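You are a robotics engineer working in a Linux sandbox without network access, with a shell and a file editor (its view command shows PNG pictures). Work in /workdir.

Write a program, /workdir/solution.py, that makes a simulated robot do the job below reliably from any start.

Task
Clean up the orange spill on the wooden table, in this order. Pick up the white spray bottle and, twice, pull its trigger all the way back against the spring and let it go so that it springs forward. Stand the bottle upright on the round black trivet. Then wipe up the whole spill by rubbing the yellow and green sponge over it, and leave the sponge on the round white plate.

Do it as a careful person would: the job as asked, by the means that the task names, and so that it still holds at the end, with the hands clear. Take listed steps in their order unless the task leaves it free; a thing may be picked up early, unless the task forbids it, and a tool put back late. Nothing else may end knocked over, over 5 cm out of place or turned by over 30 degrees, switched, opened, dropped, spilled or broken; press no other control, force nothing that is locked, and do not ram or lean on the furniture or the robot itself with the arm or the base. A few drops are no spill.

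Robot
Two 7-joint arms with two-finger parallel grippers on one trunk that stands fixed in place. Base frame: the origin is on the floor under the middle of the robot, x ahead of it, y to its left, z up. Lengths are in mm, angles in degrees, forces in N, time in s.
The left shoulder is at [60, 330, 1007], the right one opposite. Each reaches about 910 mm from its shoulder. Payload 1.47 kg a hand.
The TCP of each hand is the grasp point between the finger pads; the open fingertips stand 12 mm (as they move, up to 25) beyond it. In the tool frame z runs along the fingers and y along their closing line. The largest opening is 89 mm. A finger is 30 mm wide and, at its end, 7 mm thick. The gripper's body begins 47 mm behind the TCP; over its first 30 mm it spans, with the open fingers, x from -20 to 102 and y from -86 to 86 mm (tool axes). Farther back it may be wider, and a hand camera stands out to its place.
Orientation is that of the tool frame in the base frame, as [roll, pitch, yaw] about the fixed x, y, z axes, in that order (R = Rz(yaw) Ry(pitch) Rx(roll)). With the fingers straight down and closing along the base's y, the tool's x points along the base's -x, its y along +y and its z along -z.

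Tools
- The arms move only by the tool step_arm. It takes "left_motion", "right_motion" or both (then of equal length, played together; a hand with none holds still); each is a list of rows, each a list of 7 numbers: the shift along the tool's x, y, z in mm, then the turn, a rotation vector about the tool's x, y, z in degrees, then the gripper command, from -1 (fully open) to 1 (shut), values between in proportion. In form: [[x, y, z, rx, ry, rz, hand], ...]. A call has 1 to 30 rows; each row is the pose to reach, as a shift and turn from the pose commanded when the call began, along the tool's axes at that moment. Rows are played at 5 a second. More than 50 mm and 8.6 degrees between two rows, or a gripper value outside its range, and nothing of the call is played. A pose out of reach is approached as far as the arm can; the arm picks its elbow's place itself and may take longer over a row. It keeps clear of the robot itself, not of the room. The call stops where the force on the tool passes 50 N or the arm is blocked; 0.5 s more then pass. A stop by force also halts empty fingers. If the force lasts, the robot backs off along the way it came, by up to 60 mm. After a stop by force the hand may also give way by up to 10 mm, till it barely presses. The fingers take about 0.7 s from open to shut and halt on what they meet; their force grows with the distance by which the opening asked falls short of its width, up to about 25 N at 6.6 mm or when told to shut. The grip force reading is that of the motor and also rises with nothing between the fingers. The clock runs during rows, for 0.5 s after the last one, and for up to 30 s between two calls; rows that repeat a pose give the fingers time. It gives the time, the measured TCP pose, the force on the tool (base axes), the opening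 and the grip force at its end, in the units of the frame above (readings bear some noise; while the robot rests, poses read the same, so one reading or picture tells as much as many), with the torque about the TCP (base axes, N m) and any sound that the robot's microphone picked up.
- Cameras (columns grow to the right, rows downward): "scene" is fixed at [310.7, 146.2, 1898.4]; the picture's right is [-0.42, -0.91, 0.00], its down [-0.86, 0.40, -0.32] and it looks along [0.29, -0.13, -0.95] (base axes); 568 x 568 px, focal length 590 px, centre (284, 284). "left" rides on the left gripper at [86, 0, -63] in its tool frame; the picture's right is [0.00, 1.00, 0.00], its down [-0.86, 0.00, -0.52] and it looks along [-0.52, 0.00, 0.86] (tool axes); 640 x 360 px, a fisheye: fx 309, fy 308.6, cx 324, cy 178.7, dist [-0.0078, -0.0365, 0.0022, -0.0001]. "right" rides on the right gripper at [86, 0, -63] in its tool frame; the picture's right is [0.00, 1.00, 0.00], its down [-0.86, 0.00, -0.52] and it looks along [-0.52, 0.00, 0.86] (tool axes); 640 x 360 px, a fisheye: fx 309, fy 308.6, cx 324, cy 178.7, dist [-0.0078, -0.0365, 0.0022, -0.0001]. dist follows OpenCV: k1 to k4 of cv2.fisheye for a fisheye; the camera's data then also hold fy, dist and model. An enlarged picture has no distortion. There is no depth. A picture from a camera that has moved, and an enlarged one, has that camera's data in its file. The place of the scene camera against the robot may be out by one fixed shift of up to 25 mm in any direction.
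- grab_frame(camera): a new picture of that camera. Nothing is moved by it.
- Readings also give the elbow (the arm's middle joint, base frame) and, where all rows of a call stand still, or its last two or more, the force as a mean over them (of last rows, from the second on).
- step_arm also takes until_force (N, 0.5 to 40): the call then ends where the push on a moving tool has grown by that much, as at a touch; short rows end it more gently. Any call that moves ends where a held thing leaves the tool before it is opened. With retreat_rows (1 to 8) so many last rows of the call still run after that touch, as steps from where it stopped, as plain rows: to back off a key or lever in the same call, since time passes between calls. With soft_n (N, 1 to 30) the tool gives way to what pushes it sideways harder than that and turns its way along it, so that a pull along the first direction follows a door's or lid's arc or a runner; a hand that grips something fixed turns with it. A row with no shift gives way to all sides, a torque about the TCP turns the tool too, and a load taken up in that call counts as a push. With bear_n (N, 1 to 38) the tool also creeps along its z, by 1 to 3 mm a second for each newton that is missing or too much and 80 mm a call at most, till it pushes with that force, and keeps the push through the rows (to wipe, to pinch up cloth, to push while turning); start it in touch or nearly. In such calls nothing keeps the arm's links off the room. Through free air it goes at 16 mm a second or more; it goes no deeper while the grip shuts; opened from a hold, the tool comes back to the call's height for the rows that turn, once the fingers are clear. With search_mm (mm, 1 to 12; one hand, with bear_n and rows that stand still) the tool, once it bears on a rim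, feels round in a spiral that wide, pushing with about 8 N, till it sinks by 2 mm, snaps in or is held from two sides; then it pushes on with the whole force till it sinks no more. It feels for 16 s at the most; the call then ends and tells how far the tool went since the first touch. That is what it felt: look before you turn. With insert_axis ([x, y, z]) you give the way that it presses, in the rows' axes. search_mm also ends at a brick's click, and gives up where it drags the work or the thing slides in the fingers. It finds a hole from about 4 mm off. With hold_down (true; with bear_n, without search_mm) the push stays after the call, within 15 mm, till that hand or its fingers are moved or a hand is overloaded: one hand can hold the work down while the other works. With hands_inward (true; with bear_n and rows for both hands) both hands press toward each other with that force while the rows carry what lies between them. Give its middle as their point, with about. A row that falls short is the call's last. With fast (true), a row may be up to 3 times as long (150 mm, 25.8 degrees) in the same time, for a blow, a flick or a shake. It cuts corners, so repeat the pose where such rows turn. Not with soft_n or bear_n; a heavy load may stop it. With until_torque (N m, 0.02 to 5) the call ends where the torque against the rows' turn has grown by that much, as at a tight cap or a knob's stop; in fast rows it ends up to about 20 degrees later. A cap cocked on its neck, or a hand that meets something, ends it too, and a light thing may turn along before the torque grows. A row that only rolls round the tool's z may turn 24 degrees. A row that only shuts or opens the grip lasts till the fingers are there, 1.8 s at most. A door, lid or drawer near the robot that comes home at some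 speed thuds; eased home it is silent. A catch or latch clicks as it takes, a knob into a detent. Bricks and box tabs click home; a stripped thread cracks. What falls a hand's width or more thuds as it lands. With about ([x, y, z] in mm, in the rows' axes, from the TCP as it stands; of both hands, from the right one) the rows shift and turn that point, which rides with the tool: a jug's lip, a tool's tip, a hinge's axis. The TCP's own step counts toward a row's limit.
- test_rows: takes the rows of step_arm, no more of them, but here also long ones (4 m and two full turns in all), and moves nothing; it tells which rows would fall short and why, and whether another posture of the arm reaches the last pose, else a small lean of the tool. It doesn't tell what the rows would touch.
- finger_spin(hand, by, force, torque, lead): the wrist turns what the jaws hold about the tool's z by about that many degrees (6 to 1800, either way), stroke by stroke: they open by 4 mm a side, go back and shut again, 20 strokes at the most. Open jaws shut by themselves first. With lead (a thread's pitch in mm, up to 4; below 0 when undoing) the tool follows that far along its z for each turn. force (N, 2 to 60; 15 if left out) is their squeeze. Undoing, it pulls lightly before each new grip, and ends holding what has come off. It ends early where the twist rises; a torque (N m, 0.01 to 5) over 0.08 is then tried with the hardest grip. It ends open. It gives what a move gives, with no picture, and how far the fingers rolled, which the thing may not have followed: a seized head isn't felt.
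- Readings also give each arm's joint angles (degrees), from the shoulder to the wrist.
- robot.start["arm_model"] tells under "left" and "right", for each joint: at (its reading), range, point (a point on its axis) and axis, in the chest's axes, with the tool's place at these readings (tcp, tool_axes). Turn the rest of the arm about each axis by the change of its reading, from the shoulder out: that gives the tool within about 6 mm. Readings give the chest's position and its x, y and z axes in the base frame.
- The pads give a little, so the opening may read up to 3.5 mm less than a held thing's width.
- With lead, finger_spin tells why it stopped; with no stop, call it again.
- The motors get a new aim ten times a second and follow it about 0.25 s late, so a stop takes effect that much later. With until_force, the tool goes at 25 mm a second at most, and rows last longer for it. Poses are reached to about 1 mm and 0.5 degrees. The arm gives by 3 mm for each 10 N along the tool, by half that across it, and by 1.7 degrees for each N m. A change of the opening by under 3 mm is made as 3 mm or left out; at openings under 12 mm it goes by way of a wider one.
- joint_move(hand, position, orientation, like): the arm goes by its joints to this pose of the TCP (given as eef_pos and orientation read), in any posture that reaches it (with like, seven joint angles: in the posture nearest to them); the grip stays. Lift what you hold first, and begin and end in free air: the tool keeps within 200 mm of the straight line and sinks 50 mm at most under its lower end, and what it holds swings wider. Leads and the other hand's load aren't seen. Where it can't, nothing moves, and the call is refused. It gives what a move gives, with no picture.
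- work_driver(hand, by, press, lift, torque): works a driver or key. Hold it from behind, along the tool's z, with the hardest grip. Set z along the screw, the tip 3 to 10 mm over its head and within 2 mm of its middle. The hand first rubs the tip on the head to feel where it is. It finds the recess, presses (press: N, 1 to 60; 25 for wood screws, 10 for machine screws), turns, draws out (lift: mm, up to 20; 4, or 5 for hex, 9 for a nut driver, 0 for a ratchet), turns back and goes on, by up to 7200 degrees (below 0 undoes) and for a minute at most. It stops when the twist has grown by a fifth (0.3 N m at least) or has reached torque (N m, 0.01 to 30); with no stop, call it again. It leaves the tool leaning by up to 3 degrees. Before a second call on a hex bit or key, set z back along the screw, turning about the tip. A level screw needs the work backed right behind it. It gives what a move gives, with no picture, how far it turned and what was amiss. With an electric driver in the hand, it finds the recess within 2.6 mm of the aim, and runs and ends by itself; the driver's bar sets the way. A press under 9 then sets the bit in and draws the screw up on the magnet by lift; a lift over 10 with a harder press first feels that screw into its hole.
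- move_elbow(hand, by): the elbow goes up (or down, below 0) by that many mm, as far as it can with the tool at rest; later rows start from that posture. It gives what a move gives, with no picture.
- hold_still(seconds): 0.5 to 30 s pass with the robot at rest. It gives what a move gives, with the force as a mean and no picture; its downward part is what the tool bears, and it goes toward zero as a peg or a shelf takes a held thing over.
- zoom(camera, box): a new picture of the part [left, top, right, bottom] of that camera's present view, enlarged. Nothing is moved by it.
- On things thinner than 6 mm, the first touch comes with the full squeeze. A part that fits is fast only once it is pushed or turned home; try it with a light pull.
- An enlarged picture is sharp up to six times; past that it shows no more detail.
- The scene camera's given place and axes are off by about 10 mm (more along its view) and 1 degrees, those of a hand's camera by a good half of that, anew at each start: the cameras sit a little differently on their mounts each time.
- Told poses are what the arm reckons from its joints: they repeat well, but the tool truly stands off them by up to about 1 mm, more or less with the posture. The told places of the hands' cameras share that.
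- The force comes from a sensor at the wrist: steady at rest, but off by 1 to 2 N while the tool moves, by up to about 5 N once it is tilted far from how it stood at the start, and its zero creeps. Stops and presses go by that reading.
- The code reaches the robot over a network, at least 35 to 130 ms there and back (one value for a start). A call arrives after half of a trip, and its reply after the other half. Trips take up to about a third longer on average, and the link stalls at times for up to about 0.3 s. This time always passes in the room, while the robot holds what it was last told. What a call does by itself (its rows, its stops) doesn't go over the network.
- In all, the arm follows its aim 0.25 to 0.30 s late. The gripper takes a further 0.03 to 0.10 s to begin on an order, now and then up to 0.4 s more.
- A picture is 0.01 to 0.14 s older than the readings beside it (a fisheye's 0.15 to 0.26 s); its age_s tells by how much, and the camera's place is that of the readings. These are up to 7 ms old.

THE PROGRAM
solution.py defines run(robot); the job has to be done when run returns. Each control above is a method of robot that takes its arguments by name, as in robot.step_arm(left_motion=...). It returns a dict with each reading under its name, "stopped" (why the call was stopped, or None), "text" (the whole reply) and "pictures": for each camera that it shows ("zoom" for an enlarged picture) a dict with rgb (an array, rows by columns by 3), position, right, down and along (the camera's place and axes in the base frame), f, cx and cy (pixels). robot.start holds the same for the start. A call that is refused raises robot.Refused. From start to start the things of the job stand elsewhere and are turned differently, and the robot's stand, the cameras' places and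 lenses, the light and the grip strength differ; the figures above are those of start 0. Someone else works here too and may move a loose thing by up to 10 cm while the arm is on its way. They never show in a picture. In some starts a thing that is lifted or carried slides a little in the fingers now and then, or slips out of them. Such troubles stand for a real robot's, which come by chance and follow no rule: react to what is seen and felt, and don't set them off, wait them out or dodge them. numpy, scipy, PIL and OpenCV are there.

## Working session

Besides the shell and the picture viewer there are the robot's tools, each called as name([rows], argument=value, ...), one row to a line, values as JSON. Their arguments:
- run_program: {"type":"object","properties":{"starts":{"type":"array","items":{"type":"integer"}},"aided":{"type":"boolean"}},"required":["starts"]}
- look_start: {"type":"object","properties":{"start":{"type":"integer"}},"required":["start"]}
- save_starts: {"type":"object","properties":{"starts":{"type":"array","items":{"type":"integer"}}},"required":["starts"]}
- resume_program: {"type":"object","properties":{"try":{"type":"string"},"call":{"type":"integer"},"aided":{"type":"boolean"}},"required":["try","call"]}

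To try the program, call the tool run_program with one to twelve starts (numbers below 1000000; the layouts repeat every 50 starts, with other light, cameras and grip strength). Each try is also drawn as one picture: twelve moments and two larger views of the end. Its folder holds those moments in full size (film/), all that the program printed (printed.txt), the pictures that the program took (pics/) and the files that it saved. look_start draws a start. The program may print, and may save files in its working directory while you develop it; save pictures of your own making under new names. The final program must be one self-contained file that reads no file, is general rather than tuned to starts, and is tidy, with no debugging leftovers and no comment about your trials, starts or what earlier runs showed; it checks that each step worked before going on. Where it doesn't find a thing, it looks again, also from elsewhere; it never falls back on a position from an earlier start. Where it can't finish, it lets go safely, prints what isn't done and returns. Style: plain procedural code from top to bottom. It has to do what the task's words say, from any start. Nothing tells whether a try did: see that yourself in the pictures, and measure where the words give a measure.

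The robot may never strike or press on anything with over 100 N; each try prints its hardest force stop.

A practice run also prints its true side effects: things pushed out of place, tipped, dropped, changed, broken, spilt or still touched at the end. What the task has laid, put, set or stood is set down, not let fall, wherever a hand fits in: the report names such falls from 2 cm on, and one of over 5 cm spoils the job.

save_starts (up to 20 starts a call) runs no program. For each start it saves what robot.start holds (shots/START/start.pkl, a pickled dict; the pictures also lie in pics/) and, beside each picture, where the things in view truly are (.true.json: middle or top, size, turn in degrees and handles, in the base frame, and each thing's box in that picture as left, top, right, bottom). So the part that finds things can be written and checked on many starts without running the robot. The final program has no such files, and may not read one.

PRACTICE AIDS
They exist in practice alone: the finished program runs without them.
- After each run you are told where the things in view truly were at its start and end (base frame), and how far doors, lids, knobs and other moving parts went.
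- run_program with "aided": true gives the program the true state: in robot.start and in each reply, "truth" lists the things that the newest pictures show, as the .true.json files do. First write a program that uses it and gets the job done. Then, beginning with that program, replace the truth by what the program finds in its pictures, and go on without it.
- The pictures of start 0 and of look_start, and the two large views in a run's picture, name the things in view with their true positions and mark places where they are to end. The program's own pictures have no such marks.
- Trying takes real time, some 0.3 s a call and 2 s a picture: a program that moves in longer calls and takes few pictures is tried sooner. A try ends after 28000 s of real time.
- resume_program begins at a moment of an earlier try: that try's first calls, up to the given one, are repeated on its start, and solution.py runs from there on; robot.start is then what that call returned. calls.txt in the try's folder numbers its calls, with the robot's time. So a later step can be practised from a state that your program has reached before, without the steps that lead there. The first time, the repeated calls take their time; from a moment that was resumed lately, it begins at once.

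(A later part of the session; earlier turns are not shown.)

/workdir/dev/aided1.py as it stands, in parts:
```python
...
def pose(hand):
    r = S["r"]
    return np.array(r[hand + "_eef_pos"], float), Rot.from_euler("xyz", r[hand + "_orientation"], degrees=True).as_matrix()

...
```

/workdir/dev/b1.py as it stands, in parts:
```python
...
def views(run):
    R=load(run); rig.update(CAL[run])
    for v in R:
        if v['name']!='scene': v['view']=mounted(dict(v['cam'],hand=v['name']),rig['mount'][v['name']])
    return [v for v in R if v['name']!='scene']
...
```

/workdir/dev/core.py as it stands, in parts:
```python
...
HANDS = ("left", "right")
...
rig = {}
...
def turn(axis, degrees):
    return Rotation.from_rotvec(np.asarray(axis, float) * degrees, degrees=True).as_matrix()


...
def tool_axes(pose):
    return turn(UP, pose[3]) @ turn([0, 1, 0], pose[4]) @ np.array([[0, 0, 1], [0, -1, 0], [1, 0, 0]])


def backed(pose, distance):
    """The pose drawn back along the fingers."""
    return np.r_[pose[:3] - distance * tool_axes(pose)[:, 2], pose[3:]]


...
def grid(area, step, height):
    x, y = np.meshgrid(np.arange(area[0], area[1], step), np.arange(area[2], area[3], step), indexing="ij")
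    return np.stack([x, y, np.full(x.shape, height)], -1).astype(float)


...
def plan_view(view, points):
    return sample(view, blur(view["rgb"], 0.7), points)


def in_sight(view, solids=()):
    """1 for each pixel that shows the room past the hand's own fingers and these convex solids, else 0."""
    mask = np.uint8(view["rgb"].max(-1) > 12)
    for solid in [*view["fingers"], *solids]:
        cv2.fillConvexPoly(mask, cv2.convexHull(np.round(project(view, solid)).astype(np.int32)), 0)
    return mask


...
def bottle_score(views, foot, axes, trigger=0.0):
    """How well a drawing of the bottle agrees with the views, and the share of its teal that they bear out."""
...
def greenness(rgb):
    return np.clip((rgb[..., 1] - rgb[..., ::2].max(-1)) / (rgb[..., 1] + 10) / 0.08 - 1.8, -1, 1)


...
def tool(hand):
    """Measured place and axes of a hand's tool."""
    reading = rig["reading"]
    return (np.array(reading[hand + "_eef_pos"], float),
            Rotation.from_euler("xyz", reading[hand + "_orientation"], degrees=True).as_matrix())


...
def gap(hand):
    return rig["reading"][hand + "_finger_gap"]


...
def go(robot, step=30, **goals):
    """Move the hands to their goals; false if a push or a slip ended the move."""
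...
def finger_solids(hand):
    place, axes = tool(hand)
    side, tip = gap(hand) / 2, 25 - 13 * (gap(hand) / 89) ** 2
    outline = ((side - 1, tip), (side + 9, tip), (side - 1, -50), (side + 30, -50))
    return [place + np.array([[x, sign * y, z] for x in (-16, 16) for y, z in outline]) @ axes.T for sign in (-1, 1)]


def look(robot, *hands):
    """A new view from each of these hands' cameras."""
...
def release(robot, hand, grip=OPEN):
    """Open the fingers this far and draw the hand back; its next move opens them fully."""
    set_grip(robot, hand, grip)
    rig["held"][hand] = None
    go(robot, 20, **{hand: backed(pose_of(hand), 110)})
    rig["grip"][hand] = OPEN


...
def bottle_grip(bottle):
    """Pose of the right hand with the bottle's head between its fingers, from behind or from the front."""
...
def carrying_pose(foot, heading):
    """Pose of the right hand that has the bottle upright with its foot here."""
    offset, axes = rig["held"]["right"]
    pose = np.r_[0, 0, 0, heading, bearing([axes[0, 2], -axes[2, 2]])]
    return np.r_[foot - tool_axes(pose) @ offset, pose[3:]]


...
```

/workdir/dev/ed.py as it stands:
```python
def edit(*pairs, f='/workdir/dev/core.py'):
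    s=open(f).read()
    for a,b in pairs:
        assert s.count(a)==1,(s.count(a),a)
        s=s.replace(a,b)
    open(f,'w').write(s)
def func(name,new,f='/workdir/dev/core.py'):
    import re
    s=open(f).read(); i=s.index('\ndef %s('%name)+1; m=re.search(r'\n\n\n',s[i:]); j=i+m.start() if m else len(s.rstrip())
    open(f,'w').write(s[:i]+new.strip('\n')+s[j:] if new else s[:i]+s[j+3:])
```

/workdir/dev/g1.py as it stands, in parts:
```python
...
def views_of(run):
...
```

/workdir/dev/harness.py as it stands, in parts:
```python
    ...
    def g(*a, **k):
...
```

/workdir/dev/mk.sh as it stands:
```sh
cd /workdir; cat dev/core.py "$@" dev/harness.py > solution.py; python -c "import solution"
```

```bash
cd /workdir && cat > dev/g3.py <<'E'
import sys,pickle,numpy as np,cv2
sys.path.insert(0,'dev')
import core as C
from g1 import views_of
from scipy.spatial.transform import Rotation
V=views_of('031_start42'); base={h:[x for v,x in V if v['name']==h][-1] for h in C.HANDS}
cam=np.array([[0,1,0],[-0.857,0,-0.515],[-0.515,0,0.857]])
def synth(hand,pose):
    ax=C.tool_axes(pose); C.rig['reading']={hand+'_eef_pos':pose[:3],hand+'_orientation':Rotation.from_matrix(ax).as_euler('xyz',degrees=True),hand+'_finger_gap':89}
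    v=dict(base[hand],eye=pose[:3]+ax@[86,0,-63],axes=cam@ax.T,fingers=C.finger_solids(hand))
    v['cues']=np.dstack([C.in_sight(v)*1.0,0*C.in_sight(v)]); return v
left=synth('left',np.array(C.HOME,float)); rows=[]
for x in (430,500,570,640,700):
  for y in (-280,-200,-120,-40,40):
    for yaw in range(0,360,6):
        b={'foot':np.array([x,y,860.]),'axes':C.turn(C.UP,yaw)}
        try: g=C.bottle_grip(b)
        except RuntimeError: rows.append((x,y,yaw,-1,-1,-1,-1)); continue
        rows.append((x,y,yaw,C.bottle_score([left],b['foot'],b['axes'])[0],*[C.bottle_score([synth('right',C.backed(g,d))],b['foot'],b['axes'])[0] for d in (110,100,50)]))
R=np.array(rows); print('unreachable',(R[:,3]<0).sum(),'of',len(R),sorted(set(map(tuple,R[R[:,3]<0][:,:2].tolist()))))
R=R[R[:,3]>=0]
for k,n in ((4,110),(5,100),(6,50)):
    t=R[:,3]+R[:,k]; print(n,'right',np.percentile(R[:,k],[0,1,5,50]).round(),'both',np.percentile(t,[0,1,5,50]).round(), R[t.argsort()[:3]].round().tolist())
print('start42',R[(R[:,0]==500)&(R[:,1]==-40)&(R[:,2]==288)].round())
E
python dev/g3.py
```

```text
unreachable 2 of 1500 [(700.0, 40.0)]
110 right [367. 367. 367. 570.] both [ 435.  463.  610. 1000.] [[700.0, -280.0, 300.0, 68.0, 367.0, 413.0, 677.0], [700.0, -200.0, 306.0, 72.0, 367.0, 413.0, 677.0], [640.0, -280.0, 288.0, 73.0, 367.0, 413.0, 677.0]]
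100 right [413. 413. 413. 648.] both [ 481.  508.  650. 1068.] [[700.0, -280.0, 300.0, 68.0, 367.0, 413.0, 677.0], [700.0, -200.0, 306.0, 72.0, 367.0, 413.0, 677.0], [640.0, -280.0, 288.0, 73.0, 367.0, 413.0, 677.0]]
50 right [677. 677. 677. 946.] both [ 745.  772.  895. 1349.] [[700.0, -280.0, 300.0, 68.0, 367.0, 413.0, 677.0], [700.0, -200.0, 306.0, 72.0, 367.0, 413.0, 677.0], [640.0, -280.0, 288.0, 73.0, 367.0, 413.0, 677.0]]
start42 [[500. -40. 288. 130. 570. 659. 955.]]
```

```bash
cd /workdir && cp dev/core.py dev/core_v3.py && python - <<'E'
import sys; sys.path.insert(0,'dev')
from ed import edit
edit(('''    if bottle_score(look(robot, *HANDS), bottle["foot"], bottle["axes"])[1] < 0.3:
        release(robot, "right")''','''    if bottle_score(look(robot, *HANDS), bottle["foot"], bottle["axes"])[0] < 0:
        release(robot, "right")'''))
E
cat > dev/x_margin.py <<'E'


# ======== margins
import sys as _sys
_bs = bottle_score
def bottle_score(*a, **k):
    out = _bs(*a, **k); who = _sys._getframe(1).f_code.co_name
    if who == "pick_up_bottle": print("M pregrip %.0f" % out[0])
    if who == "run": print("M final %.2f" % out[1])
    return out
_fb = fit_bottle
def fit_bottle(*a, **k):
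    out = _fb(*a, **k)
    if _sys._getframe(1).f_code.co_name == "check_hold": print("M hold %.2f" % out["match"]); print("M holdlean %.1f" % out["lean"])
    return out
_hs = holds_sponge
def holds_sponge(views):
    place, axes = tool("left")
    print("M green %.2f" % greenness(plan_view(views[0], place + grid((-12, 13, -12, 13), 3, 6) @ axes.T)).mean()); print("M spongeforce %.1f" % rig["reading"]["left_finger_force"])
    return _hs(views)
_bb = bears_bottle
def bears_bottle():
    print("M weight %.1f" % (rig["unladen"] - rig["reading"]["right_force"][2])); print("M gap %.1f" % gap("right")); return _bb()
E
cat > dev/marg.py <<'E'
import sys,glob,re,collections,numpy as np
D=collections.defaultdict(list)
for n in sys.argv[1:]:
  for f in sorted(glob.glob(f'runs/{n}_*/log.txt')):
    s=f.split('/')[1][9:]
    for l in open(f):
        l=l.strip()
        if l.startswith('M '): D[l.split()[1]].append((float(l.split()[2]),s))
        m=re.match(r'< (find_trivet|find_plate|find_sponge).*score (-?[\d.]+)/',l)
        if m: D[m.group(1)].append((float(m.group(2)),s))
        m=re.match(r'< find_bottle .* m ([\d.]+)',l)
        if m: D['find_bottle'].append((float(m.group(1)),s))
        m=re.match(r'< trigger_angle (-?\d+)\s+gap ([\d.]+)',l)
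        if m:
            if float(m.group(2))<70: D['pulled_angle'].append((float(m.group(1)),s)); D['pulled_gap'].append((float(m.group(2)),s))
            else: D['free_angle'].append((float(m.group(1)),s))
        m=re.match(r'< find_spill .* lvl ([\d.]+)',l)
        if m: D['spill'].append((float(m.group(1)),s))
        m=re.match(r'< spill_left \[(\S+|\[.*\]) ([\d.]+)\]',l)
        if m: D['shown'].append((float(m.group(2)),s))
        if ' None' in l and l.startswith('< find') and 'truth None' not in l: print(s,l[:120])
for k,v in D.items():
    v.sort(); print('%-13s n%4d'%(k,len(v)),'low',' '.join('%g@%s'%x for x in v[:4]),' med %g '%v[len(v)//2][0],'high',' '.join('%g@%s'%x for x in v[-2:]))
E
sh dev/mk.sh dev/x_margin.py
```

```text
(no output)
```

run_program(starts=[42,92,216,70,71,72,73,74,75,76,77,78], aided=true)

```text
start 42: the program ran to its end; ended at 170 s after 119 calls; force stops 0; side effects: none; picture: runs/032_start42/film.png
truly, at the start (base frame, mm): spray bottle middle [534.0, -63.0, 995.0], turned 107.0 degrees; spray bottle trigger middle [545.0, -98.0, 1085.0], turned to -0.0 degrees (shut 0.0, open 20.0); trivet middle [559.0, -379.0, 869.0], turned -179.0 degrees; sponge middle [517.0, 84.0, 876.0]; side plate middle [649.0, 273.0, 870.0], turned -83.0 degrees
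truly, at the end (base frame, mm): spray bottle middle [561.0, -379.0, 1013.0], turned 4.0 degrees; spray bottle trigger middle [524.0, -382.0, 1103.0], turned to -0.0 degrees (shut 0.0, open 20.0); trivet middle [559.0, -379.0, 869.0], turned -179.0 degrees; sponge middle [648.0, 272.0, 882.0]; side plate middle [649.0, 273.0, 870.0], turned -83.0 degrees
truly, parts that move: spray bottle trigger turns from 0 (shut) to 20 (open) degrees: -0 at the start, -0 to 20 on the way, -0 at the end; hot plate dial turns from 0 (shut) to -240 (open) degrees: -0 at the start, -0 to -0 on the way, -0 at the end
Done: two pulls, bottle on the trivet, spill wiped up, sponge on the plate.

start 92: the program ran to its end; ended at 174 s after 119 calls; force stops 0; side effects: none; picture: runs/032_start92/film.png
truly, at the start (base frame, mm): spray bottle middle [534.0, -63.0, 995.0], turned 107.0 degrees; spray bottle trigger middle [545.0, -98.0, 1085.0], turned to -0.0 degrees (shut 0.0, open 20.0); trivet middle [559.0, -379.0, 869.0], turned -179.0 degrees; sponge middle [517.0, 84.0, 876.0]; side plate middle [649.0, 273.0, 870.0], turned -83.0 degrees
truly, at the end (base frame, mm): spray bottle middle [562.0, -382.0, 1013.0], turned 5.0 degrees; spray bottle trigger middle [525.0, -385.0, 1103.0], turned to -0.0 degrees (shut 0.0, open 20.0); trivet middle [559.0, -379.0, 869.0], turned -179.0 degrees; sponge middle [648.0, 272.0, 882.0]; side plate middle [649.0, 273.0, 870.0], turned -83.0 degrees
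truly, parts that move: spray bottle trigger turns from 0 (shut) to 20 (open) degrees: -0 at the start, -0 to 20 on the way, -0 at the end; hot plate dial turns from 0 (shut) to -240 (open) degrees: -0 at the start, -0 to -0 on the way, -0 at the end
Done: two pulls, bottle on the trivet, spill wiped up, sponge on the plate.

start 216: the program ran to its end; ended at 166 s after 120 calls; force stops 0; side effects: none; picture: runs/032_start216/film.png
truly, at the start (base frame, mm): spray bottle middle [650.0, -75.0, 995.0], turned 23.0 degrees; spray bottle trigger middle [616.0, -89.0, 1085.0], turned to -0.0 degrees (shut 0.0, open 20.0); trivet middle [591.0, -342.0, 869.0], turned -145.0 degrees; sponge middle [540.0, 91.0, 876.0]; side plate middle [635.0, 303.0, 870.0], turned -124.0 degrees
truly, at the end (base frame, mm): spray bottle middle [591.0, -343.0, 1013.0], turned 8.0 degrees; spray bottle trigger middle [555.0, -349.0, 1103.0], turned to -0.0 degrees (shut 0.0, open 20.0); trivet middle [591.0, -342.0, 869.0], turned -145.0 degrees; sponge middle [632.0, 302.0, 882.0]; side plate middle [635.0, 303.0, 870.0], turned -124.0 degrees
truly, parts that move: spray bottle trigger turns from 0 (shut) to 20 (open) degrees: -0 at the start, -0 to 20 on the way, -0 at the end; hot plate dial turns from 0 (shut) to -240 (open) degrees: -0 at the start, -0 to -0 on the way, -0 at the end
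Done: two pulls, bottle on the trivet, spill wiped up, sponge on the plate.

start 70: the program ran to its end; ended at 173 s after 121 calls; force stops 0; side effects: none; picture: runs/032_start70/film.png
truly, at the start (base frame, mm): spray bottle middle [683.0, -60.0, 995.0], turned -10.0 degrees; spray bottle trigger middle [646.0, -53.0, 1085.0], turned to -0.0 degrees (shut 0.0, open 20.0); trivet middle [541.0, -268.0, 869.0], turned -40.0 degrees; sponge middle [507.0, -13.0, 876.0]; side plate middle [538.0, 306.0, 870.0], turned -148.0 degrees
truly, at the end (base frame, mm): spray bottle middle [545.0, -269.0, 1013.0], turned 18.0 degrees; spray bottle trigger middle [510.0, -280.0, 1103.0], turned to -0.0 degrees (shut 0.0, open 20.0); trivet middle [541.0, -268.0, 869.0], turned -39.0 degrees; sponge middle [537.0, 306.0, 882.0]; side plate middle [538.0, 306.0, 870.0], turned -148.0 degrees
truly, parts that move: spray bottle trigger turns from 0 (shut) to 20 (open) degrees: -0 at the start, -0 to 20 on the way, -0 at the end; hot plate dial turns from 0 (shut) to -240 (open) degrees: -0 at the start, -0 to -0 on the way, -0 at the end
Done: two pulls, bottle on the trivet, spill wiped up, sponge on the plate.

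start 71: the program ran to its end; ended at 290 s after 200 calls; force stops 0; side effects: none; picture: runs/032_start71/film.png
truly, at the start (base frame, mm): spray bottle middle [504.0, -222.0, 995.0], turned 86.0 degrees; spray bottle trigger middle [501.0, -258.0, 1085.0], turned to -0.0 degrees (shut 0.0, open 20.0); trivet middle [657.0, -453.0, 869.0], turned -89.0 degrees; sponge middle [505.0, 31.0, 876.0]; side plate middle [594.0, 279.0, 870.0], turned -117.0 degrees
truly, at the end (base frame, mm): spray bottle middle [662.0, -455.0, 1013.0], turned -2.0 degrees; spray bottle trigger middle [626.0, -454.0, 1103.0], turned to -0.0 degrees (shut 0.0, open 20.0); trivet middle [657.0, -453.0, 869.0], turned -89.0 degrees; sponge middle [592.0, 280.0, 882.0]; side plate middle [594.0, 279.0, 870.0], turned -117.0 degrees
truly, parts that move: spray bottle trigger turns from 0 (shut) to 20 (open) degrees: -0 at the start, -0 to 20 on the way, -0 at the end; hot plate dial turns from 0 (shut) to -240 (open) degrees: -0 at the start, -0 to -0 on the way, -0 at the end
Done: two pulls, bottle on the trivet, spill wiped up, sponge on the plate.

start 72: the program ran to its end; ended at 176 s after 119 calls; force stops 0; side effects: none; picture: runs/032_start72/film.png
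truly, at the start (base frame, mm): spray bottle middle [478.0, -260.0, 995.0], turned 2.0 degrees; spray bottle trigger middle [442.0, -261.0, 1085.0], turned to -0.0 degrees (shut 0.0, open 20.0); trivet middle [545.0, -472.0, 869.0], turned -85.0 degrees; sponge middle [524.0, 102.0, 876.0]; side plate middle [555.0, 294.0, 870.0], turned 30.0 degrees
truly, at the end (base frame, mm): spray bottle middle [545.0, -472.0, 1013.0], turned -6.0 degrees; spray bottle trigger middle [509.0, -468.0, 1103.0], turned to -0.0 degrees (shut 0.0, open 20.0); trivet middle [545.0, -472.0, 869.0], turned -85.0 degrees; sponge middle [555.0, 295.0, 882.0]; side plate middle [555.0, 294.0, 870.0], turned 30.0 degrees
truly, parts that move: spray bottle trigger turns from 0 (shut) to 20 (open) degrees: -0 at the start, -0 to 20 on the way, -0 at the end; hot plate dial turns from 0 (shut) to -240 (open) degrees: -0 at the start, -0 to -0 on the way, -0 at the end
Done: two pulls, bottle on the trivet, spill wiped up, sponge on the plate.

start 73: the program ran to its end; ended at 178 s after 119 calls; force stops 0; side effects: none; picture: runs/032_start73/film.png
truly, at the start (base frame, mm): spray bottle middle [618.0, -60.0, 995.0], turned 16.0 degrees; spray bottle trigger middle [582.0, -70.0, 1085.0], turned to -0.0 degrees (shut 0.0, open 20.0); trivet middle [505.0, -442.0, 869.0], turned 111.0 degrees; sponge middle [453.0, 16.0, 876.0]; side plate middle [476.0, 256.0, 870.0], turned -59.0 degrees
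truly, at the end (base frame, mm): spray bottle middle [503.0, -441.0, 1013.0], turned -4.0 degrees; spray bottle trigger middle [466.0, -438.0, 1103.0], turned to -0.0 degrees (shut 0.0, open 20.0); trivet middle [505.0, -442.0, 869.0], turned 111.0 degrees; sponge middle [475.0, 255.0, 882.0]; side plate middle [476.0, 256.0, 870.0], turned -59.0 degrees
truly, parts that move: spray bottle trigger turns from 0 (shut) to 20 (open) degrees: -0 at the start, -0 to 20 on the way, -0 at the end; hot plate dial turns from 0 (shut) to -240 (open) degrees: -0 at the start, -0 to -0 on the way, -0 at the end
Done: two pulls, bottle on the trivet, spill wiped up, sponge on the plate.

start 74: the program ran to its end; ended at 171 s after 121 calls; force stops 0; side effects: none; picture: runs/032_start74/film.png
truly, at the start (base frame, mm): spray bottle middle [537.0, -198.0, 995.0], turned -139.0 degrees; spray bottle trigger middle [565.0, -175.0, 1085.0], turned to -0.0 degrees (shut 0.0, open 20.0); trivet middle [561.0, -487.0, 869.0], turned 41.0 degrees; sponge middle [460.0, -30.0, 876.0]; side plate middle [598.0, 262.0, 870.0], turned 13.0 degrees; salt dish middle [740.0, -40.0, 872.0], turned -91.0 degrees
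truly, at the end (base frame, mm): spray bottle middle [566.0, -494.0, 1013.0], turned 172.0 degrees; spray bottle trigger middle [602.0, -499.0, 1103.0], turned to -0.0 degrees (shut 0.0, open 20.0); trivet middle [561.0, -487.0, 869.0], turned 41.0 degrees; sponge middle [595.0, 262.0, 882.0]; side plate middle [598.0, 262.0, 870.0], turned 13.0 degrees
truly, parts that move: spray bottle trigger turns from 0 (shut) to 20 (open) degrees: -0 at the start, -0 to 20 on the way, -0 at the end; hot plate dial turns from 0 (shut) to -240 (open) degrees: -0 at the start, -0 to -0 on the way, -0 at the end
Done: two pulls, bottle on the trivet, spill wiped up, sponge on the plate.

start 75: the program ran to its end; ended at 173 s after 119 calls; force stops 0; side effects: none; picture: runs/032_start75/film.png
truly, at the start (base frame, mm): spray bottle middle [536.0, -182.0, 995.0], turned -85.0 degrees; spray bottle trigger middle [532.0, -145.0, 1085.0], turned to -0.0 degrees (shut 0.0, open 20.0); trivet middle [473.0, -502.0, 869.0], turned 30.0 degrees; sponge middle [474.0, -22.0, 876.0]; side plate middle [609.0, 236.0, 870.0], turned -62.0 degrees
truly, at the end (base frame, mm): spray bottle middle [483.0, -507.0, 1013.0], turned 167.0 degrees; spray bottle trigger middle [518.0, -515.0, 1103.0], turned to -0.0 degrees (shut 0.0, open 20.0); trivet middle [473.0, -502.0, 869.0], turned 30.0 degrees; sponge middle [608.0, 237.0, 882.0]; side plate middle [609.0, 236.0, 870.0], turned -62.0 degrees
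truly, parts that move: spray bottle trigger turns from 0 (shut) to 20 (open) degrees: -0 at the start, -0 to 20 on the way, -0 at the end; hot plate dial turns from 0 (shut) to -240 (open) degrees: -0 at the start, -0 to -0 on the way, -0 at the end
Done: two pulls, bottle on the trivet, spill wiped up, sponge on the plate.

start 76: the program ran to its end; ended at 168 s after 120 calls; force stops 0; side effects: none; picture: runs/032_start76/film.png
truly, at the start (base frame, mm): spray bottle middle [656.0, -82.0, 995.0], turned -104.0 degrees; spray bottle trigger middle [664.0, -46.0, 1085.0], turned to -0.0 degrees (shut 0.0, open 20.0); trivet middle [632.0, -265.0, 869.0], turned 100.0 degrees; sponge middle [532.0, 29.0, 876.0]; side plate middle [581.0, 320.0, 870.0], turned 56.0 degrees
truly, at the end (base frame, mm): spray bottle middle [642.0, -265.0, 1013.0], turned -163.0 degrees; spray bottle trigger middle [677.0, -254.0, 1103.0], turned to -0.0 degrees (shut 0.0, open 20.0); trivet middle [632.0, -265.0, 869.0], turned 100.0 degrees; sponge middle [579.0, 319.0, 882.0]; side plate middle [581.0, 320.0, 870.0], turned 56.0 degrees
truly, parts that move: spray bottle trigger turns from 0 (shut) to 20 (open) degrees: -0 at the start, -0 to 20 on the way, -0 at the end; hot plate dial turns from 0 (shut) to -240 (open) degrees: -0 at the start, -0 to -0 on the way, -0 at the end
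Done: two pulls, bottle on the trivet, spill wiped up, sponge on the plate.

start 77: the program ran to its end; ended at 180 s after 120 calls; force stops 0; side effects: none; picture: runs/032_start77/film.png
truly, at the start (base frame, mm): spray bottle middle [634.0, -92.0, 995.0], turned -44.0 degrees; spray bottle trigger middle [608.0, -67.0, 1085.0], turned to -0.0 degrees (shut 0.0, open 20.0); trivet middle [590.0, -435.0, 869.0], turned -14.0 degrees; sponge middle [561.0, 79.0, 876.0]; side plate middle [591.0, 334.0, 870.0], turned 77.0 degrees
truly, at the end (base frame, mm): spray bottle middle [596.0, -435.0, 1013.0], turned -2.0 degrees; spray bottle trigger middle [559.0, -433.0, 1103.0], turned to -0.0 degrees (shut 0.0, open 20.0); trivet middle [590.0, -435.0, 869.0], turned -14.0 degrees; sponge middle [590.0, 332.0, 882.0]; side plate middle [591.0, 334.0, 870.0], turned 77.0 degrees
truly, parts that move: spray bottle trigger turns from 0 (shut) to 20 (open) degrees: -0 at the start, -0 to 20 on the way, -0 at the end; hot plate dial turns from 0 (shut) to -240 (open) degrees: -0 at the start, -0 to -0 on the way, -0 at the end
Done: two pulls, bottle on the trivet, spill wiped up, sponge on the plate.

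start 78: the program ran to its end; ended at 172 s after 121 calls; force stops 0; side effects: none; picture: runs/032_start78/film.png
truly, at the start (base frame, mm): spray bottle middle [618.0, -156.0, 995.0], turned 90.0 degrees; spray bottle trigger middle [618.0, -192.0, 1085.0], turned to -0.0 degrees (shut 0.0, open 20.0); trivet middle [601.0, -425.0, 869.0], turned 147.0 degrees; sponge middle [507.0, -48.0, 876.0]; side plate middle [570.0, 268.0, 870.0], turned 171.0 degrees
truly, at the end (base frame, mm): spray bottle middle [604.0, -424.0, 1013.0], turned 0.0 degrees; spray bottle trigger middle [567.0, -425.0, 1103.0], turned to -0.0 degrees (shut 0.0, open 20.0); trivet middle [601.0, -425.0, 869.0], turned 147.0 degrees; sponge middle [570.0, 267.0, 882.0]; side plate middle [570.0, 268.0, 870.0], turned 171.0 degrees
truly, parts that move: spray bottle trigger turns from 0 (shut) to 20 (open) degrees: -0 at the start, -0 to 20 on the way, -0 at the end; hot plate dial turns from 0 (shut) to -240 (open) degrees: -0 at the start, -0 to -0 on the way, -0 at the end
Done: two pulls, bottle on the trivet, spill wiped up, sponge on the plate.
```

```bash
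cd /workdir && python dev/marg.py 032; grep -v '^ *\.\|^M ' runs/032_start71/log.txt | cut -c1-170 | head -70; grep STOP runs/032_start71/log.txt | cut -c1-220
```

```text
71 < find_bottle None  truth [482.0, -431.0, 888.0] -173.0 91
spill         n  12 low 0.52@92 0.54@72 0.55@42 0.55@71  med 0.56  high 0.56@77 0.56@78
find_bottle   n  53 low 0.66@71 0.67@71 0.74@74 0.75@74  med 0.82  high 0.89@73 0.9@72
find_trivet   n  49 low 0.35@76 0.38@71 0.39@74 0.39@75  med 0.45  high 0.5@92 0.51@42
pregrip       n  13 low 620@216 918@73 1122@42 1181@71  med 1234  high 2985@76 3101@75
weight        n  74 low -3.2@71 4.7@71 4.9@71 5@71  med 8  high 9.4@42 9.4@42
gap           n  74 low 0@71 23.9@42 23.9@42 23.9@42  med 24  high 24.2@76 24.2@76
hold          n 108 low 0.71@70 0.73@73 0.73@77 0.73@78  med 0.87  high 0.97@76 0.97@76
holdlean      n 108 low 0.1@42 0.1@70 0.1@70 0.1@70  med 0.6  high 2@75 2.2@42
pulled_angle  n  24 low 18@216 18@216 18@42 18@42  med 18  high 20@76 20@76
pulled_gap    n  24 low 52.6@74 52.6@74 52.6@76 52.6@76  med 52.8  high 53.2@78 53.2@92
free_angle    n  24 low -4@216 -4@216 -4@42 -4@42  med -2  high 0@76 0@76
find_sponge   n  48 low 0.62@73 0.66@74 0.88@75 0.88@78  med 0.97  high 0.99@75 0.99@76
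find_plate    n  36 low 0.59@71 0.59@76 0.6@92 0.61@42  med 0.69  high 0.71@78 0.72@74
green         n  36 low 0.97@92 0.99@92 1@216 1@216  med 1  high 1@78 1@92
spongeforce   n  36 low 5@216 5.3@70 5.4@42 5.4@70  med 6  high 7.6@72 7.7@42
shown         n  12 low 1@216 1@42 1@70 1@71  med 1  high 1@78 1@92
final         n  12 low 0.64@78 0.65@77 0.66@216 0.66@73  med 0.69  high 0.73@76 0.78@71
> survey call 3
< survey [view view view view view view view view]  
< calibrate {left:[3.1, 0.4, 5.0, -0.1, 0.5, 0.0] right:[-6.6, -4.0, 0.3, 0.3, 0.1, 0.5]} 862.1  
< find_spill spill([652.   2. 862.] n 1163 size [66. 82.  0.] lvl 0.55)  
< find_bottle bottle(foot [ 505.7 -218.4  862.1] yaw -95 lean 0.0 m 0.80 s 5366)  truth [504.0, -222.0, 995.0] -94.0 0 
< find_trivet [660.0, -454.0, 880.1]  truth [657.0, -453.0, 869.0] 91.0 0 score 0.43/0.25
> pick_up_bottle call 21
 < find_bottle bottle(foot [ 504.8 -219.6  862.1] yaw -94 lean 0.0 m 0.81 s 1291)  truth [504.0, -222.0, 995.0] -94.0 0 
 < find_bottle bottle(foot [ 505.3 -218.7  862.1] yaw -94 lean 0.0 m 0.86 s 1873)  truth [504.0, -222.0, 995.0] -94.0 0 
< pick_up_bottle True  
> pull_trigger call 35
 < check_hold True  rel [-2.8, -0.0, 9.2] truth [504.0, -219.0, 1028.0] -176.0 1 
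 < check_hold True  rel [-3.6, -0.0, 8.6] truth [504.0, -220.0, 1028.0] -176.0 1 
 < check_hold True  rel [-4.3, -0.0, 9.6] truth [504.0, -220.0, 1028.0] -176.0 1 
 < check_hold True  rel [-4.2, -0.0, 9.5] truth [504.0, -221.0, 1028.0] -176.0 1 
 < trigger_angle 18  gap 53.0 truth 20.0 
 < check_hold True  rel [-4.4, -0.0, 9.7] truth [504.0, -220.0, 1027.0] -176.0 1 
 < trigger_angle -4  gap 88.9 truth -0.0 
 < check_hold True  rel [-4.3, -0.0, 9.4] truth [504.0, -221.0, 1028.0] -176.0 1 
 < trigger_angle 18  gap 53.0 truth 20.0 
 < check_hold True  rel [-3.9, -0.0, 9.6] truth [505.0, -220.0, 1027.0] -176.0 1 
 < trigger_angle -4  gap 88.5 truth -0.0 
< pull_trigger True  
> stand_on_trivet call 59
< stand_on_trivet False  
> put_bottle_back call 61
< put_bottle_back None  
< find_bottle None  truth [482.0, -431.0, 888.0] -173.0 91 
> survey call 67
< survey [view view view view view view view view]  
< find_bottle bottle(foot [ 467.5 -296.9  902.9] yaw -172 lean 93.1 m 0.66 s 2438)  truth [482.0, -431.0, 888.0] -173.0 91 
> survey call 84
< survey [view view view view view view view view]  
< find_bottle bottle(foot [ 468.2 -298.7  904.6] yaw -171 lean 94.3 m 0.67 s 2409)  truth [482.0, -431.0, 888.0] -173.0 91 
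> raise_bottle call 101
 < lower True  
 < lower False  
< raise_bottle None  
< find_bottle bottle(foot [ 523.6 -222.9  862.1] yaw -113 lean 0.0 m 0.82 s 1496)  truth [521.0, -225.0, 995.0] -112.0 0 
< find_trivet [662.0, -452.0, 880.1]  truth [657.0, -453.0, 869.0] 91.0 0 score 0.38/0.25
> pick_up_bottle call 126
 < find_bottle bottle(foot [ 522.6 -223.2  862.1] yaw -112 lean 0.0 m 0.79 s 1401)  truth [521.0, -225.0, 995.0] -112.0 0 
 < find_bottle bottle(foot [ 522.6 -222.8  862.1] yaw -111 lean 0.0 m 0.82 s 1957)  truth [521.0, -225.0, 995.0] -112.0 0 
< pick_up_bottle True  
> stand_on_trivet call 140
 < check_hold True  rel [-1.2, 0.0, 1.7] truth [580.0, -327.0, 1034.0] -170.0 1 
 < find_trivet [660.0, -454.0, 880.1]  truth [657.0, -453.0, 869.0] 91.0 0 score 0.45/0.25
 < check_hold True  rel [0.7, 0.0, 2.2] truth [658.0, -454.0, 1035.0] 178.0 1 
 < find_trivet [654.0, -446.0, 880.1]  truth [657.0, -453.0, 869.0] 91.0 0 score 0.43/0.25
 < lower True  
< stand_on_trivet True  
< find_bottle bottle(foot [ 664.6 -455.7  880.1] yaw 178 lean 0.0 m 0.84 s 1299)  truth [662.0, -455.0, 1013.0] 178.0 0 
< find_trivet [658.0, -452.0, 880.1]  truth [657.0, -453.0, 869.0] 91.0 0 score 0.44/0.25
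< find_sponge {top:[506.0, 32.0, 894.1] heading:18}  truth [505.0, 31.0, 876.0]   score 0.90/0.35
< find_plate [592.0, 280.0, 868.1]  truth [594.0, 279.0, 870.0] 63.0 0 score 0.70/0.42
> pick_up_sponge call 162
 < find_sponge {top:[506.0, 30.0, 894.1] heading:18}  truth [505.0, 31.0, 876.0]   score 0.97/0.35
 < find_sponge {top:[506.0, 30.0, 894.1] heading:18}  truth [505.0, 31.0, 876.0]   score 0.98/0.35
 < holds_sponge True  
< pick_up_sponge True  
> rub call 172
 < lower True  
 < holds_sponge True  
 < spill_left [[] 1.00]  
< rub True  
> lay_on_plate call 183
 < holds_sponge True  
 < find_plate [594.0, 280.0, 868.1]  truth [594.0, 279.0, 870.0] 63.0 0 score 0.59/0.42
 < lower True  
< lay_on_plate True  
   .61 t87 s r [550, -280, 1173, 8, 46] j[-10, -27, 13, 128, 15, 36, -12] F[1.9, 1.2, 1.3] gap 0.0/17.6 STOP stopped in row 6 (right hand): the held thing left the tool; the commanded pose is now the 
    .115 t169 s r [507, -218, 1054, -21, 0] j[-10, -26, 44, 153, -108, 52, 146] F[6.0, -0.3, -0.7] gap 30.8/21.7 STOP stopped in row 16 (right hand): the force on the tool changed by as much as was asked; the 
    .152 t217 s r [660, -454, 1142, -1, 44] j[-6, -3, -7, 113, 18, 26, -24] F[3.0, 1.1, -3.1] gap 24.2/22.2 STOP stopped in row 11 (right hand): the force on the tool changed by as much as was asked; the 
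    .175 t250 s l [627, -18, 900, -29, 70] j[-107, -41, 128, 94, 44, 44, -23] F[-0.7, -0.8, 2.2] gap 46.8/5.8 STOP stopped in row 15 (left hand): the force on the tool changed by as much as was asked; the  
    .189 t275 s l [593, 281, 907, -6, 69] j[-98, -24, 101, 126, 44, 34, -31] F[-0.9, -1.2, 1.6] gap 46.4/5.4 STOP stopped in row 13 (left hand): the force on the tool changed by as much as was asked; the  
```

```bash
cd /workdir && python - <<'E'
import glob,re
for n in '011 012 013 014 015 016 019 032'.split():
  for f in sorted(glob.glob(f'runs/{n}_*/log.txt')):
    ph='';last=None;ev=[]
    for l in open(f):
        l=l.strip()
        if l.startswith('> '):
            ph=l.split()[1]; k=0
            if ph=='pick_up_bottle': last=1.0
        m=re.match(r'< check_hold (\w+)\s+rel \[(.*?)\]',l)
        if m:
            z=float(m.group(2).split(',')[2]); k+=1
            if last is not None and z-last>4: ev.append('%s#%d +%.0f'%(ph,k,z-last))
            last=z
        if 'left the tool' in l: ev.append('%s OUT'%ph)
    if ev: print(f.split('/')[1],ev)
E
ls -d runs/0{11,12,13,14,15,16,19,32}_* | wc -l; sed -n '/> stand_on_trivet call 59/,/find_bottle None/p' runs/032_start71/log.txt | cut -c1-200
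```

```text
011_start50 ['pull_trigger#4 +5']
011_start53 ['stand_on_trivet#1 +6', 'stand_on_trivet#2 +6']
011_start54 ['pick_up_bottle OUT', 'pick_up_bottle OUT']
011_start58 ['stand_on_trivet#2 +6']
012_start66 ['pull_trigger#4 +4', 'pull_trigger#6 +4']
013_start107 ['pick_up_bottle OUT']
013_start110 ['pull_trigger#1 +22', 'pull_trigger#1 +7']
014_start152 ['pick_up_bottle OUT']
014_start154 ['pull_trigger#1 +5']
015_start157 ['pull_trigger#1 +4', 'stand_on_trivet#2 +7']
016_start165 ['pull_trigger#1 +7']
016_start168 ['pick_up_bottle OUT']
019_start203 ['pick_up_bottle OUT']
032_start71 ['pull_trigger#1 +8', 'stand_on_trivet OUT']
84
> stand_on_trivet call 59
   .60 t85 s r [507, -219, 1172, 4, 45] j[-12, -36, 23, 133, 13, 36, 1] F[2.5, 0.9, -6.8] gap 24.2/21.8  
   .61 t87 s r [550, -280, 1173, 8, 46] j[-10, -27, 13, 128, 15, 36, -12] F[1.9, 1.2, 1.3] gap 0.0/17.6 STOP stopped in row 6 (right hand): the held thing left the tool; the commanded pose is now the 
< stand_on_trivet False  
> put_bottle_back call 61
M weight -3.2
M gap 0.0
   .63 t90 s r [550, -280, 1173, 7, 46] j[-10, -27, 13, 128, 15, 36, -12] F[2.1, 0.8, 1.3] gap 88.5/0.0  
   .64 t92 s r [475, -290, 1252, 7, 46] j[-9, -39, 9, 123, 14, 53, -12] F[2.2, 0.8, 0.9] gap 88.5/0.0  
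< put_bottle_back None  
< find_bottle None  truth [482.0, -431.0, 888.0] -173.0 91 
```

```bash
cd /workdir && cp dev/core.py dev/core_v4.py && python - <<'E'
import sys; sys.path.insert(0,'dev')
from ed import edit
edit(('''def bears_bottle():
    return 15 < gap("right") < 36 and rig["reading"]["right_force"][2] < rig["unladen"] - 4
''','''def bears_bottle():
    return 15 < gap("right") < 36 and rig["reading"]["right_force"][2] < rig["unladen"] - 4


def carry_bottle(robot, foot, heading):
    """Take the bottle's foot to this place, slowly, as it is tall and tips easily; false if it is lost."""
    return go(robot, 5, right=carrying_pose(foot, heading)) and bears_bottle()
'''),
('''    if not (go(robot, 15, right=carrying_pose(foot, heading + 90)) and bears_bottle()):''','''    if not carry_bottle(robot, foot, heading + 90):'''),
('''        if not (go(robot, 15, right=carrying_pose(goal, heading)) and bears_bottle()):''','''        if not carry_bottle(robot, goal, heading):'''))
E
cat dev/x_drop.py; sh dev/mk.sh dev/x_margin.py
```

```text
# ======== test: the held things are lost in mid-carry
def dev_run(robot):
    rng = np.random.default_rng(int(abs(robot.start["left_eef_pos"][0]) * 10))
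    plan = {"right": rng.choice(["pull_trigger", "stand_on_trivet", "stand_on_trivet"]), "left": rng.choice(["rub", "lay_on_plate"])}
    skip = {"right": int(rng.integers(0, 2)) * (plan["right"] != "pull_trigger"), "left": 1}
    real_glide = glide
    def fake_glide(robot, goals, step, **options):
        names = []; f = sys._getframe()
        while f: names.append(f.f_code.co_name); f = f.f_back
        for hand in goals:
            if plan.get(hand) in names and rig["held"][hand] and np.linalg.norm(way_to(hand, goals[hand])) > 15:
                if skip[hand]: skip[hand] -= 1; continue
                plan.pop(hand)
                real_glide(robot, {hand: pose_of(hand) + rng.uniform(0.2, 0.8) * way_to(hand, goals[hand])}, step)
                g = rig["grip"][hand]; print("FAKE DROP", hand, pose_of(hand).round(), rig["trivet"])
                set_grip(robot, hand, OPEN if hand == "left" else 0.2); set_grip(robot, hand, g)
                return "the thing left the tool"
        return real_glide(robot, goals, step, **options)
    globals()["glide"] = fake_glide
    real_run(robot)
real_run = run
```

run_program(starts=[71,22,23,79,80,81,82,83], aided=true)

```text
start 71: the program ran to its end; ended at 223 s after 151 calls; force stops 0; side effects: none; picture: runs/033_start71/film.png
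truly, at the start (base frame, mm): spray bottle middle [504.0, -222.0, 995.0], turned 86.0 degrees; spray bottle trigger middle [501.0, -258.0, 1085.0], turned to -0.0 degrees (shut 0.0, open 20.0); trivet middle [657.0, -453.0, 869.0], turned -89.0 degrees; sponge middle [505.0, 31.0, 876.0]; side plate middle [594.0, 279.0, 870.0], turned -117.0 degrees
truly, at the end (base frame, mm): spray bottle middle [663.0, -451.0, 1013.0], turned -2.0 degrees; spray bottle trigger middle [626.0, -450.0, 1103.0], turned to -0.0 degrees (shut 0.0, open 20.0); trivet middle [657.0, -453.0, 869.0], turned -89.0 degrees; sponge middle [593.0, 279.0, 882.0]; side plate middle [594.0, 279.0, 870.0], turned -117.0 degrees
truly, parts that move: spray bottle trigger turns from 0 (shut) to 20 (open) degrees: -0 at the start, -0 to 20 on the way, -0 at the end; hot plate dial turns from 0 (shut) to -240 (open) degrees: -0 at the start, -0 to -0 on the way, -0 at the end
Done: two pulls, bottle on the trivet, spill wiped up, sponge on the plate.

start 22: the program ran to its end; ended at 194 s after 145 calls; force stops 0; side effects: none; picture: runs/033_start22/film.png
truly, at the start (base frame, mm): spray bottle middle [478.0, -260.0, 995.0], turned 2.0 degrees; spray bottle trigger middle [442.0, -261.0, 1085.0], turned to -0.0 degrees (shut 0.0, open 20.0); trivet middle [545.0, -472.0, 869.0], turned -85.0 degrees; sponge middle [524.0, 102.0, 876.0]; side plate middle [555.0, 294.0, 870.0], turned 30.0 degrees
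truly, at the end (base frame, mm): spray bottle middle [548.0, -474.0, 1013.0], turned -6.0 degrees; spray bottle trigger middle [511.0, -470.0, 1103.0], turned to -0.0 degrees (shut 0.0, open 20.0); trivet middle [545.0, -472.0, 869.0], turned -85.0 degrees; sponge middle [554.0, 293.0, 882.0]; side plate middle [555.0, 294.0, 870.0], turned 30.0 degrees
truly, parts that move: spray bottle trigger turns from 0 (shut) to 20 (open) degrees: -0 at the start, -0 to 20 on the way, -0 at the end; hot plate dial turns from 0 (shut) to -240 (open) degrees: -0 at the start, -0 to -0 on the way, -0 at the end
Done: two pulls, bottle on the trivet, spill wiped up, sponge on the plate.

start 23: the program ran to its end; ended at 183 s after 122 calls; force stops 0; side effects: none; picture: runs/033_start23/film.png
truly, at the start (base frame, mm): spray bottle middle [618.0, -60.0, 995.0], turned 16.0 degrees; spray bottle trigger middle [582.0, -70.0, 1085.0], turned to -0.0 degrees (shut 0.0, open 20.0); trivet middle [505.0, -442.0, 869.0], turned 111.0 degrees; sponge middle [453.0, 16.0, 876.0]; side plate middle [476.0, 256.0, 870.0], turned -59.0 degrees
truly, at the end (base frame, mm): spray bottle middle [504.0, -442.0, 1013.0], turned -4.0 degrees; spray bottle trigger middle [467.0, -439.0, 1103.0], turned to -0.0 degrees (shut 0.0, open 20.0); trivet middle [505.0, -442.0, 869.0], turned 111.0 degrees; sponge middle [475.0, 256.0, 882.0]; side plate middle [476.0, 256.0, 870.0], turned -59.0 degrees
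truly, parts that move: spray bottle trigger turns from 0 (shut) to 20 (open) degrees: -0 at the start, -0 to 20 on the way, -0 at the end; hot plate dial turns from 0 (shut) to -240 (open) degrees: -0 at the start, -0 to -0 on the way, -0 at the end
Done: two pulls, bottle on the trivet, spill wiped up, sponge on the plate.

start 79: the program ran to its end; ended at 166 s after 120 calls; force stops 0; side effects: none; picture: runs/033_start79/film.png
truly, at the start (base frame, mm): spray bottle middle [508.0, -170.0, 995.0], turned -175.0 degrees; spray bottle trigger middle [545.0, -167.0, 1085.0], turned to -0.0 degrees (shut 0.0, open 20.0); trivet middle [582.0, -378.0, 869.0], turned 88.0 degrees; sponge middle [448.0, 11.0, 876.0]; side plate middle [560.0, 301.0, 870.0], turned 29.0 degrees
truly, at the end (base frame, mm): spray bottle middle [588.0, -379.0, 1013.0], turned -176.0 degrees; spray bottle trigger middle [624.0, -376.0, 1103.0], turned to -0.0 degrees (shut 0.0, open 20.0); trivet middle [582.0, -378.0, 869.0], turned 88.0 degrees; sponge middle [561.0, 300.0, 882.0]; side plate middle [560.0, 301.0, 870.0], turned 29.0 degrees
truly, parts that move: spray bottle trigger turns from 0 (shut) to 20 (open) degrees: -0 at the start, -0 to 20 on the way, -0 at the end; hot plate dial turns from 0 (shut) to -240 (open) degrees: -0 at the start, -0 to -0 on the way, -0 at the end
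Done: two pulls, bottle on the trivet, spill wiped up, sponge on the plate.

start 80: the program ran to its end; ended at 206 s after 140 calls; force stops 0; side effects: none; picture: runs/033_start80/film.png
truly, at the start (base frame, mm): spray bottle middle [672.0, -229.0, 995.0], turned 115.0 degrees; spray bottle trigger middle [687.0, -263.0, 1085.0], turned to -0.0 degrees (shut 0.0, open 20.0); trivet middle [682.0, -428.0, 869.0], turned -5.0 degrees; sponge middle [549.0, -31.0, 876.0]; side plate middle [600.0, 301.0, 870.0], turned -24.0 degrees
truly, at the end (base frame, mm): spray bottle middle [692.0, -430.0, 1013.0], turned -179.0 degrees; spray bottle trigger middle [729.0, -430.0, 1103.0], turned to -0.0 degrees (shut 0.0, open 20.0); trivet middle [682.0, -428.0, 869.0], turned -5.0 degrees; sponge middle [599.0, 298.0, 882.0]; side plate middle [600.0, 301.0, 870.0], turned -24.0 degrees
truly, parts that move: spray bottle trigger turns from 0 (shut) to 20 (open) degrees: -0 at the start, -0 to 20 on the way, -0 at the end; hot plate dial turns from 0 (shut) to -240 (open) degrees: -0 at the start, -0 to -0 on the way, -0 at the end
Done: two pulls, bottle on the trivet, spill wiped up, sponge on the plate.

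start 81: the program ran to its end; ended at 186 s after 124 calls; force stops 0; side effects: none; picture: runs/033_start81/film.png
truly, at the start (base frame, mm): spray bottle middle [715.0, -194.0, 995.0], turned 103.0 degrees; spray bottle trigger middle [723.0, -229.0, 1085.0], turned to -0.0 degrees (shut 0.0, open 20.0); trivet middle [570.0, -405.0, 869.0], turned -160.0 degrees; sponge middle [572.0, -91.0, 876.0]; side plate middle [709.0, 175.0, 870.0], turned -8.0 degrees
truly, at the end (base frame, mm): spray bottle middle [579.0, -407.0, 1013.0], turned -179.0 degrees; spray bottle trigger middle [615.0, -406.0, 1103.0], turned to -0.0 degrees (shut 0.0, open 20.0); trivet middle [570.0, -405.0, 869.0], turned -160.0 degrees; sponge middle [708.0, 174.0, 882.0]; side plate middle [709.0, 175.0, 870.0], turned -8.0 degrees
truly, parts that move: spray bottle trigger turns from 0 (shut) to 20 (open) degrees: -0 at the start, -0 to 20 on the way, -0 at the end; hot plate dial turns from 0 (shut) to -240 (open) degrees: -0 at the start, -0 to -0 on the way, -0 at the end
Done: two pulls, bottle on the trivet, spill wiped up, sponge on the plate.

start 82: the program ran to its end; ended at 203 s after 149 calls; force stops 0; side effects: none; picture: runs/033_start82/film.png
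truly, at the start (base frame, mm): spray bottle middle [604.0, -10.0, 995.0], turned 13.0 degrees; trivet middle [520.0, -234.0, 869.0], turned 120.0 degrees; sponge middle [463.0, 136.0, 876.0]; side plate middle [593.0, 379.0, 870.0], turned -64.0 degrees; teaspoon middle [725.0, -530.0, 867.0], turned -86.0 degrees
truly, at the end (base frame, mm): spray bottle middle [522.0, -235.0, 1013.0], turned 22.0 degrees; spray bottle trigger middle [488.0, -248.0, 1103.0], turned to -0.0 degrees (shut 0.0, open 20.0); trivet middle [520.0, -234.0, 869.0], turned 120.0 degrees; sponge middle [593.0, 378.0, 882.0]; side plate middle [593.0, 379.0, 870.0], turned -64.0 degrees
truly, parts that move: spray bottle trigger turns from 0 (shut) to 20 (open) degrees: -0 at the start, -0 to 20 on the way, -0 at the end; hot plate dial turns from 0 (shut) to -240 (open) degrees: -0 at the start, -0 to -0 on the way, -0 at the end
Done: two pulls, bottle on the trivet, spill wiped up, sponge on the plate.

start 83: the program ran to its end; ended at 181 s after 123 calls; force stops 0; side effects: none; picture: runs/033_start83/film.png
truly, at the start (base frame, mm): spray bottle middle [464.0, -184.0, 995.0], turned -62.0 degrees; spray bottle trigger middle [446.0, -152.0, 1085.0], turned to -0.0 degrees (shut 0.0, open 20.0); trivet middle [531.0, -434.0, 869.0], turned -134.0 degrees; sponge middle [448.0, 27.0, 876.0]; side plate middle [600.0, 268.0, 870.0], turned 103.0 degrees
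truly, at the end (base frame, mm): spray bottle middle [534.0, -433.0, 1013.0], turned -2.0 degrees; spray bottle trigger middle [497.0, -431.0, 1103.0], turned to -0.0 degrees (shut 0.0, open 20.0); trivet middle [531.0, -434.0, 869.0], turned -134.0 degrees; sponge middle [598.0, 269.0, 882.0]; side plate middle [600.0, 268.0, 870.0], turned 103.0 degrees
truly, parts that move: spray bottle trigger turns from 0 (shut) to 20 (open) degrees: -0 at the start, -0 to 20 on the way, -0 at the end; hot plate dial turns from 0 (shut) to -240 (open) degrees: -0 at the start, -0 to -0 on the way, -0 at the end
Done: two pulls, bottle on the trivet, spill wiped up, sponge on the plate.
```

```bash
cd /workdir && python dev/marg.py 033 | cut -c1-130; for s in 71 22 80 82; do echo == $s; grep -E 'left the tool|check_hold False|^> (pick_up|pull|stand|put|raise|rub|lay)' runs/033_start$s/log.txt | sed -E 's/j\[[^]]*\]//; s/STOP stopped in row [0-9]+ //; s/; the commanded.*//' | cut -c1-130 | tr '\n' '|'; echo; done
```

```text
spill         n   8 low 0.53@81 0.54@22 0.55@23 0.55@71  med 0.55  high 0.56@80 0.56@82
find_bottle   n  45 low 0.6@80 0.64@80 0.71@80 0.72@80  med 0.83  high 0.9@82 0.9@82
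find_trivet   n  37 low 0.39@81 0.41@79 0.41@82 0.41@83  med 0.44  high 0.5@80 0.5@81
pregrip       n  11 low 1049@82 1130@22 1177@22 1208@71  med 1227  high 3103@80 3438@79
weight        n  56 low 0.1@22 4.1@71 4.2@71 4.4@71  med 7.9  high 8.3@82 8.5@22
gap           n  56 low 0@22 23.9@80 23.9@80 23.9@80  med 24  high 24.2@71 24.2@71
hold          n  74 low 0.7@79 0.72@80 0.73@22 0.74@23  med 0.88  high 0.97@79 0.97@79
holdlean      n  74 low 0.1@79 0.1@80 0.1@81 0.2@22  med 0.9  high 2.8@71 3@71
pulled_angle  n  16 low 18@22 18@22 18@23 18@23  med 18  high 20@79 20@80
pulled_gap    n  16 low 52.7@80 52.8@22 52.8@23 52.8@23  med 52.9  high 53.4@71 53.4@71
free_angle    n  16 low -4@23 -4@23 -4@71 -4@71  med -2  high 0@81 0@81
find_sponge   n  32 low 0.76@23 0.86@79 0.86@81 0.86@83  med 0.97  high 0.99@22 0.99@79
find_plate    n  24 low 0.58@71 0.59@22 0.6@82 0.61@23  med 0.69  high 0.72@80 0.72@81
green         n  24 low 0.99@81 1@22 1@22 1@22  med 1  high 1@83 1@83
spongeforce   n  24 low 5@80 5.5@71 5.5@71 5.5@82  med 6.1  high 7.6@22 8@79
shown         n   8 low 1@22 1@23 1@71 1@79  med 1  high 1@82 1@83
final         n   8 low 0.63@80 0.63@81 0.66@79 0.68@22  med 0.69  high 0.73@82 0.77@71
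== 71
> pick_up_bottle call 21|> pull_trigger call 35|> stand_on_trivet call 60| < check_hold False  rel [-1.7, 0.0, 16.1] truth [659.0, -453.0, 1035.0] 178.0 1 |> put_bottle_back call 72|> pick_up_bottle call 81|> stand_on_trivet call 95|> pick_up_sponge call 112|> rub call 122|> lay_on_plate call 134|
== 22
> pick_up_bottle call 21|> pull_trigger call 36|   .37 t50 s r [480, -260, 1160, 1, 45]  F[-0.2, 0.3, 0.1] gap 0.0/20.7 (right hand): the held thing left the tool|> put_bottle_back call 37|> pick_up_bottle call 44|> pull_trigger call 58|> stand_on_trivet call 83|> pick_up_sponge call 107|> rub call 117|> lay_on_plate call 128|
== 80
> pick_up_bottle call 21|> pick_up_bottle call 30|> pick_up_bottle call 39|> pull_trigger call 53|> stand_on_trivet call 78|> pick_up_sponge call 101|> rub call 111|> lay_on_plate call 123|
== 82
> pick_up_bottle call 21|> pull_trigger call 35| < check_hold False  rel [-5.2, 0.0, 27.1] truth [600.0, -11.0, 1007.0] -157.0 1 |> put_bottle_back call 41|> pick_up_bottle call 50|> pull_trigger call 64|> stand_on_trivet call 88|> pick_up_sponge call 111|> rub call 121|> lay_on_plate call 132|
```

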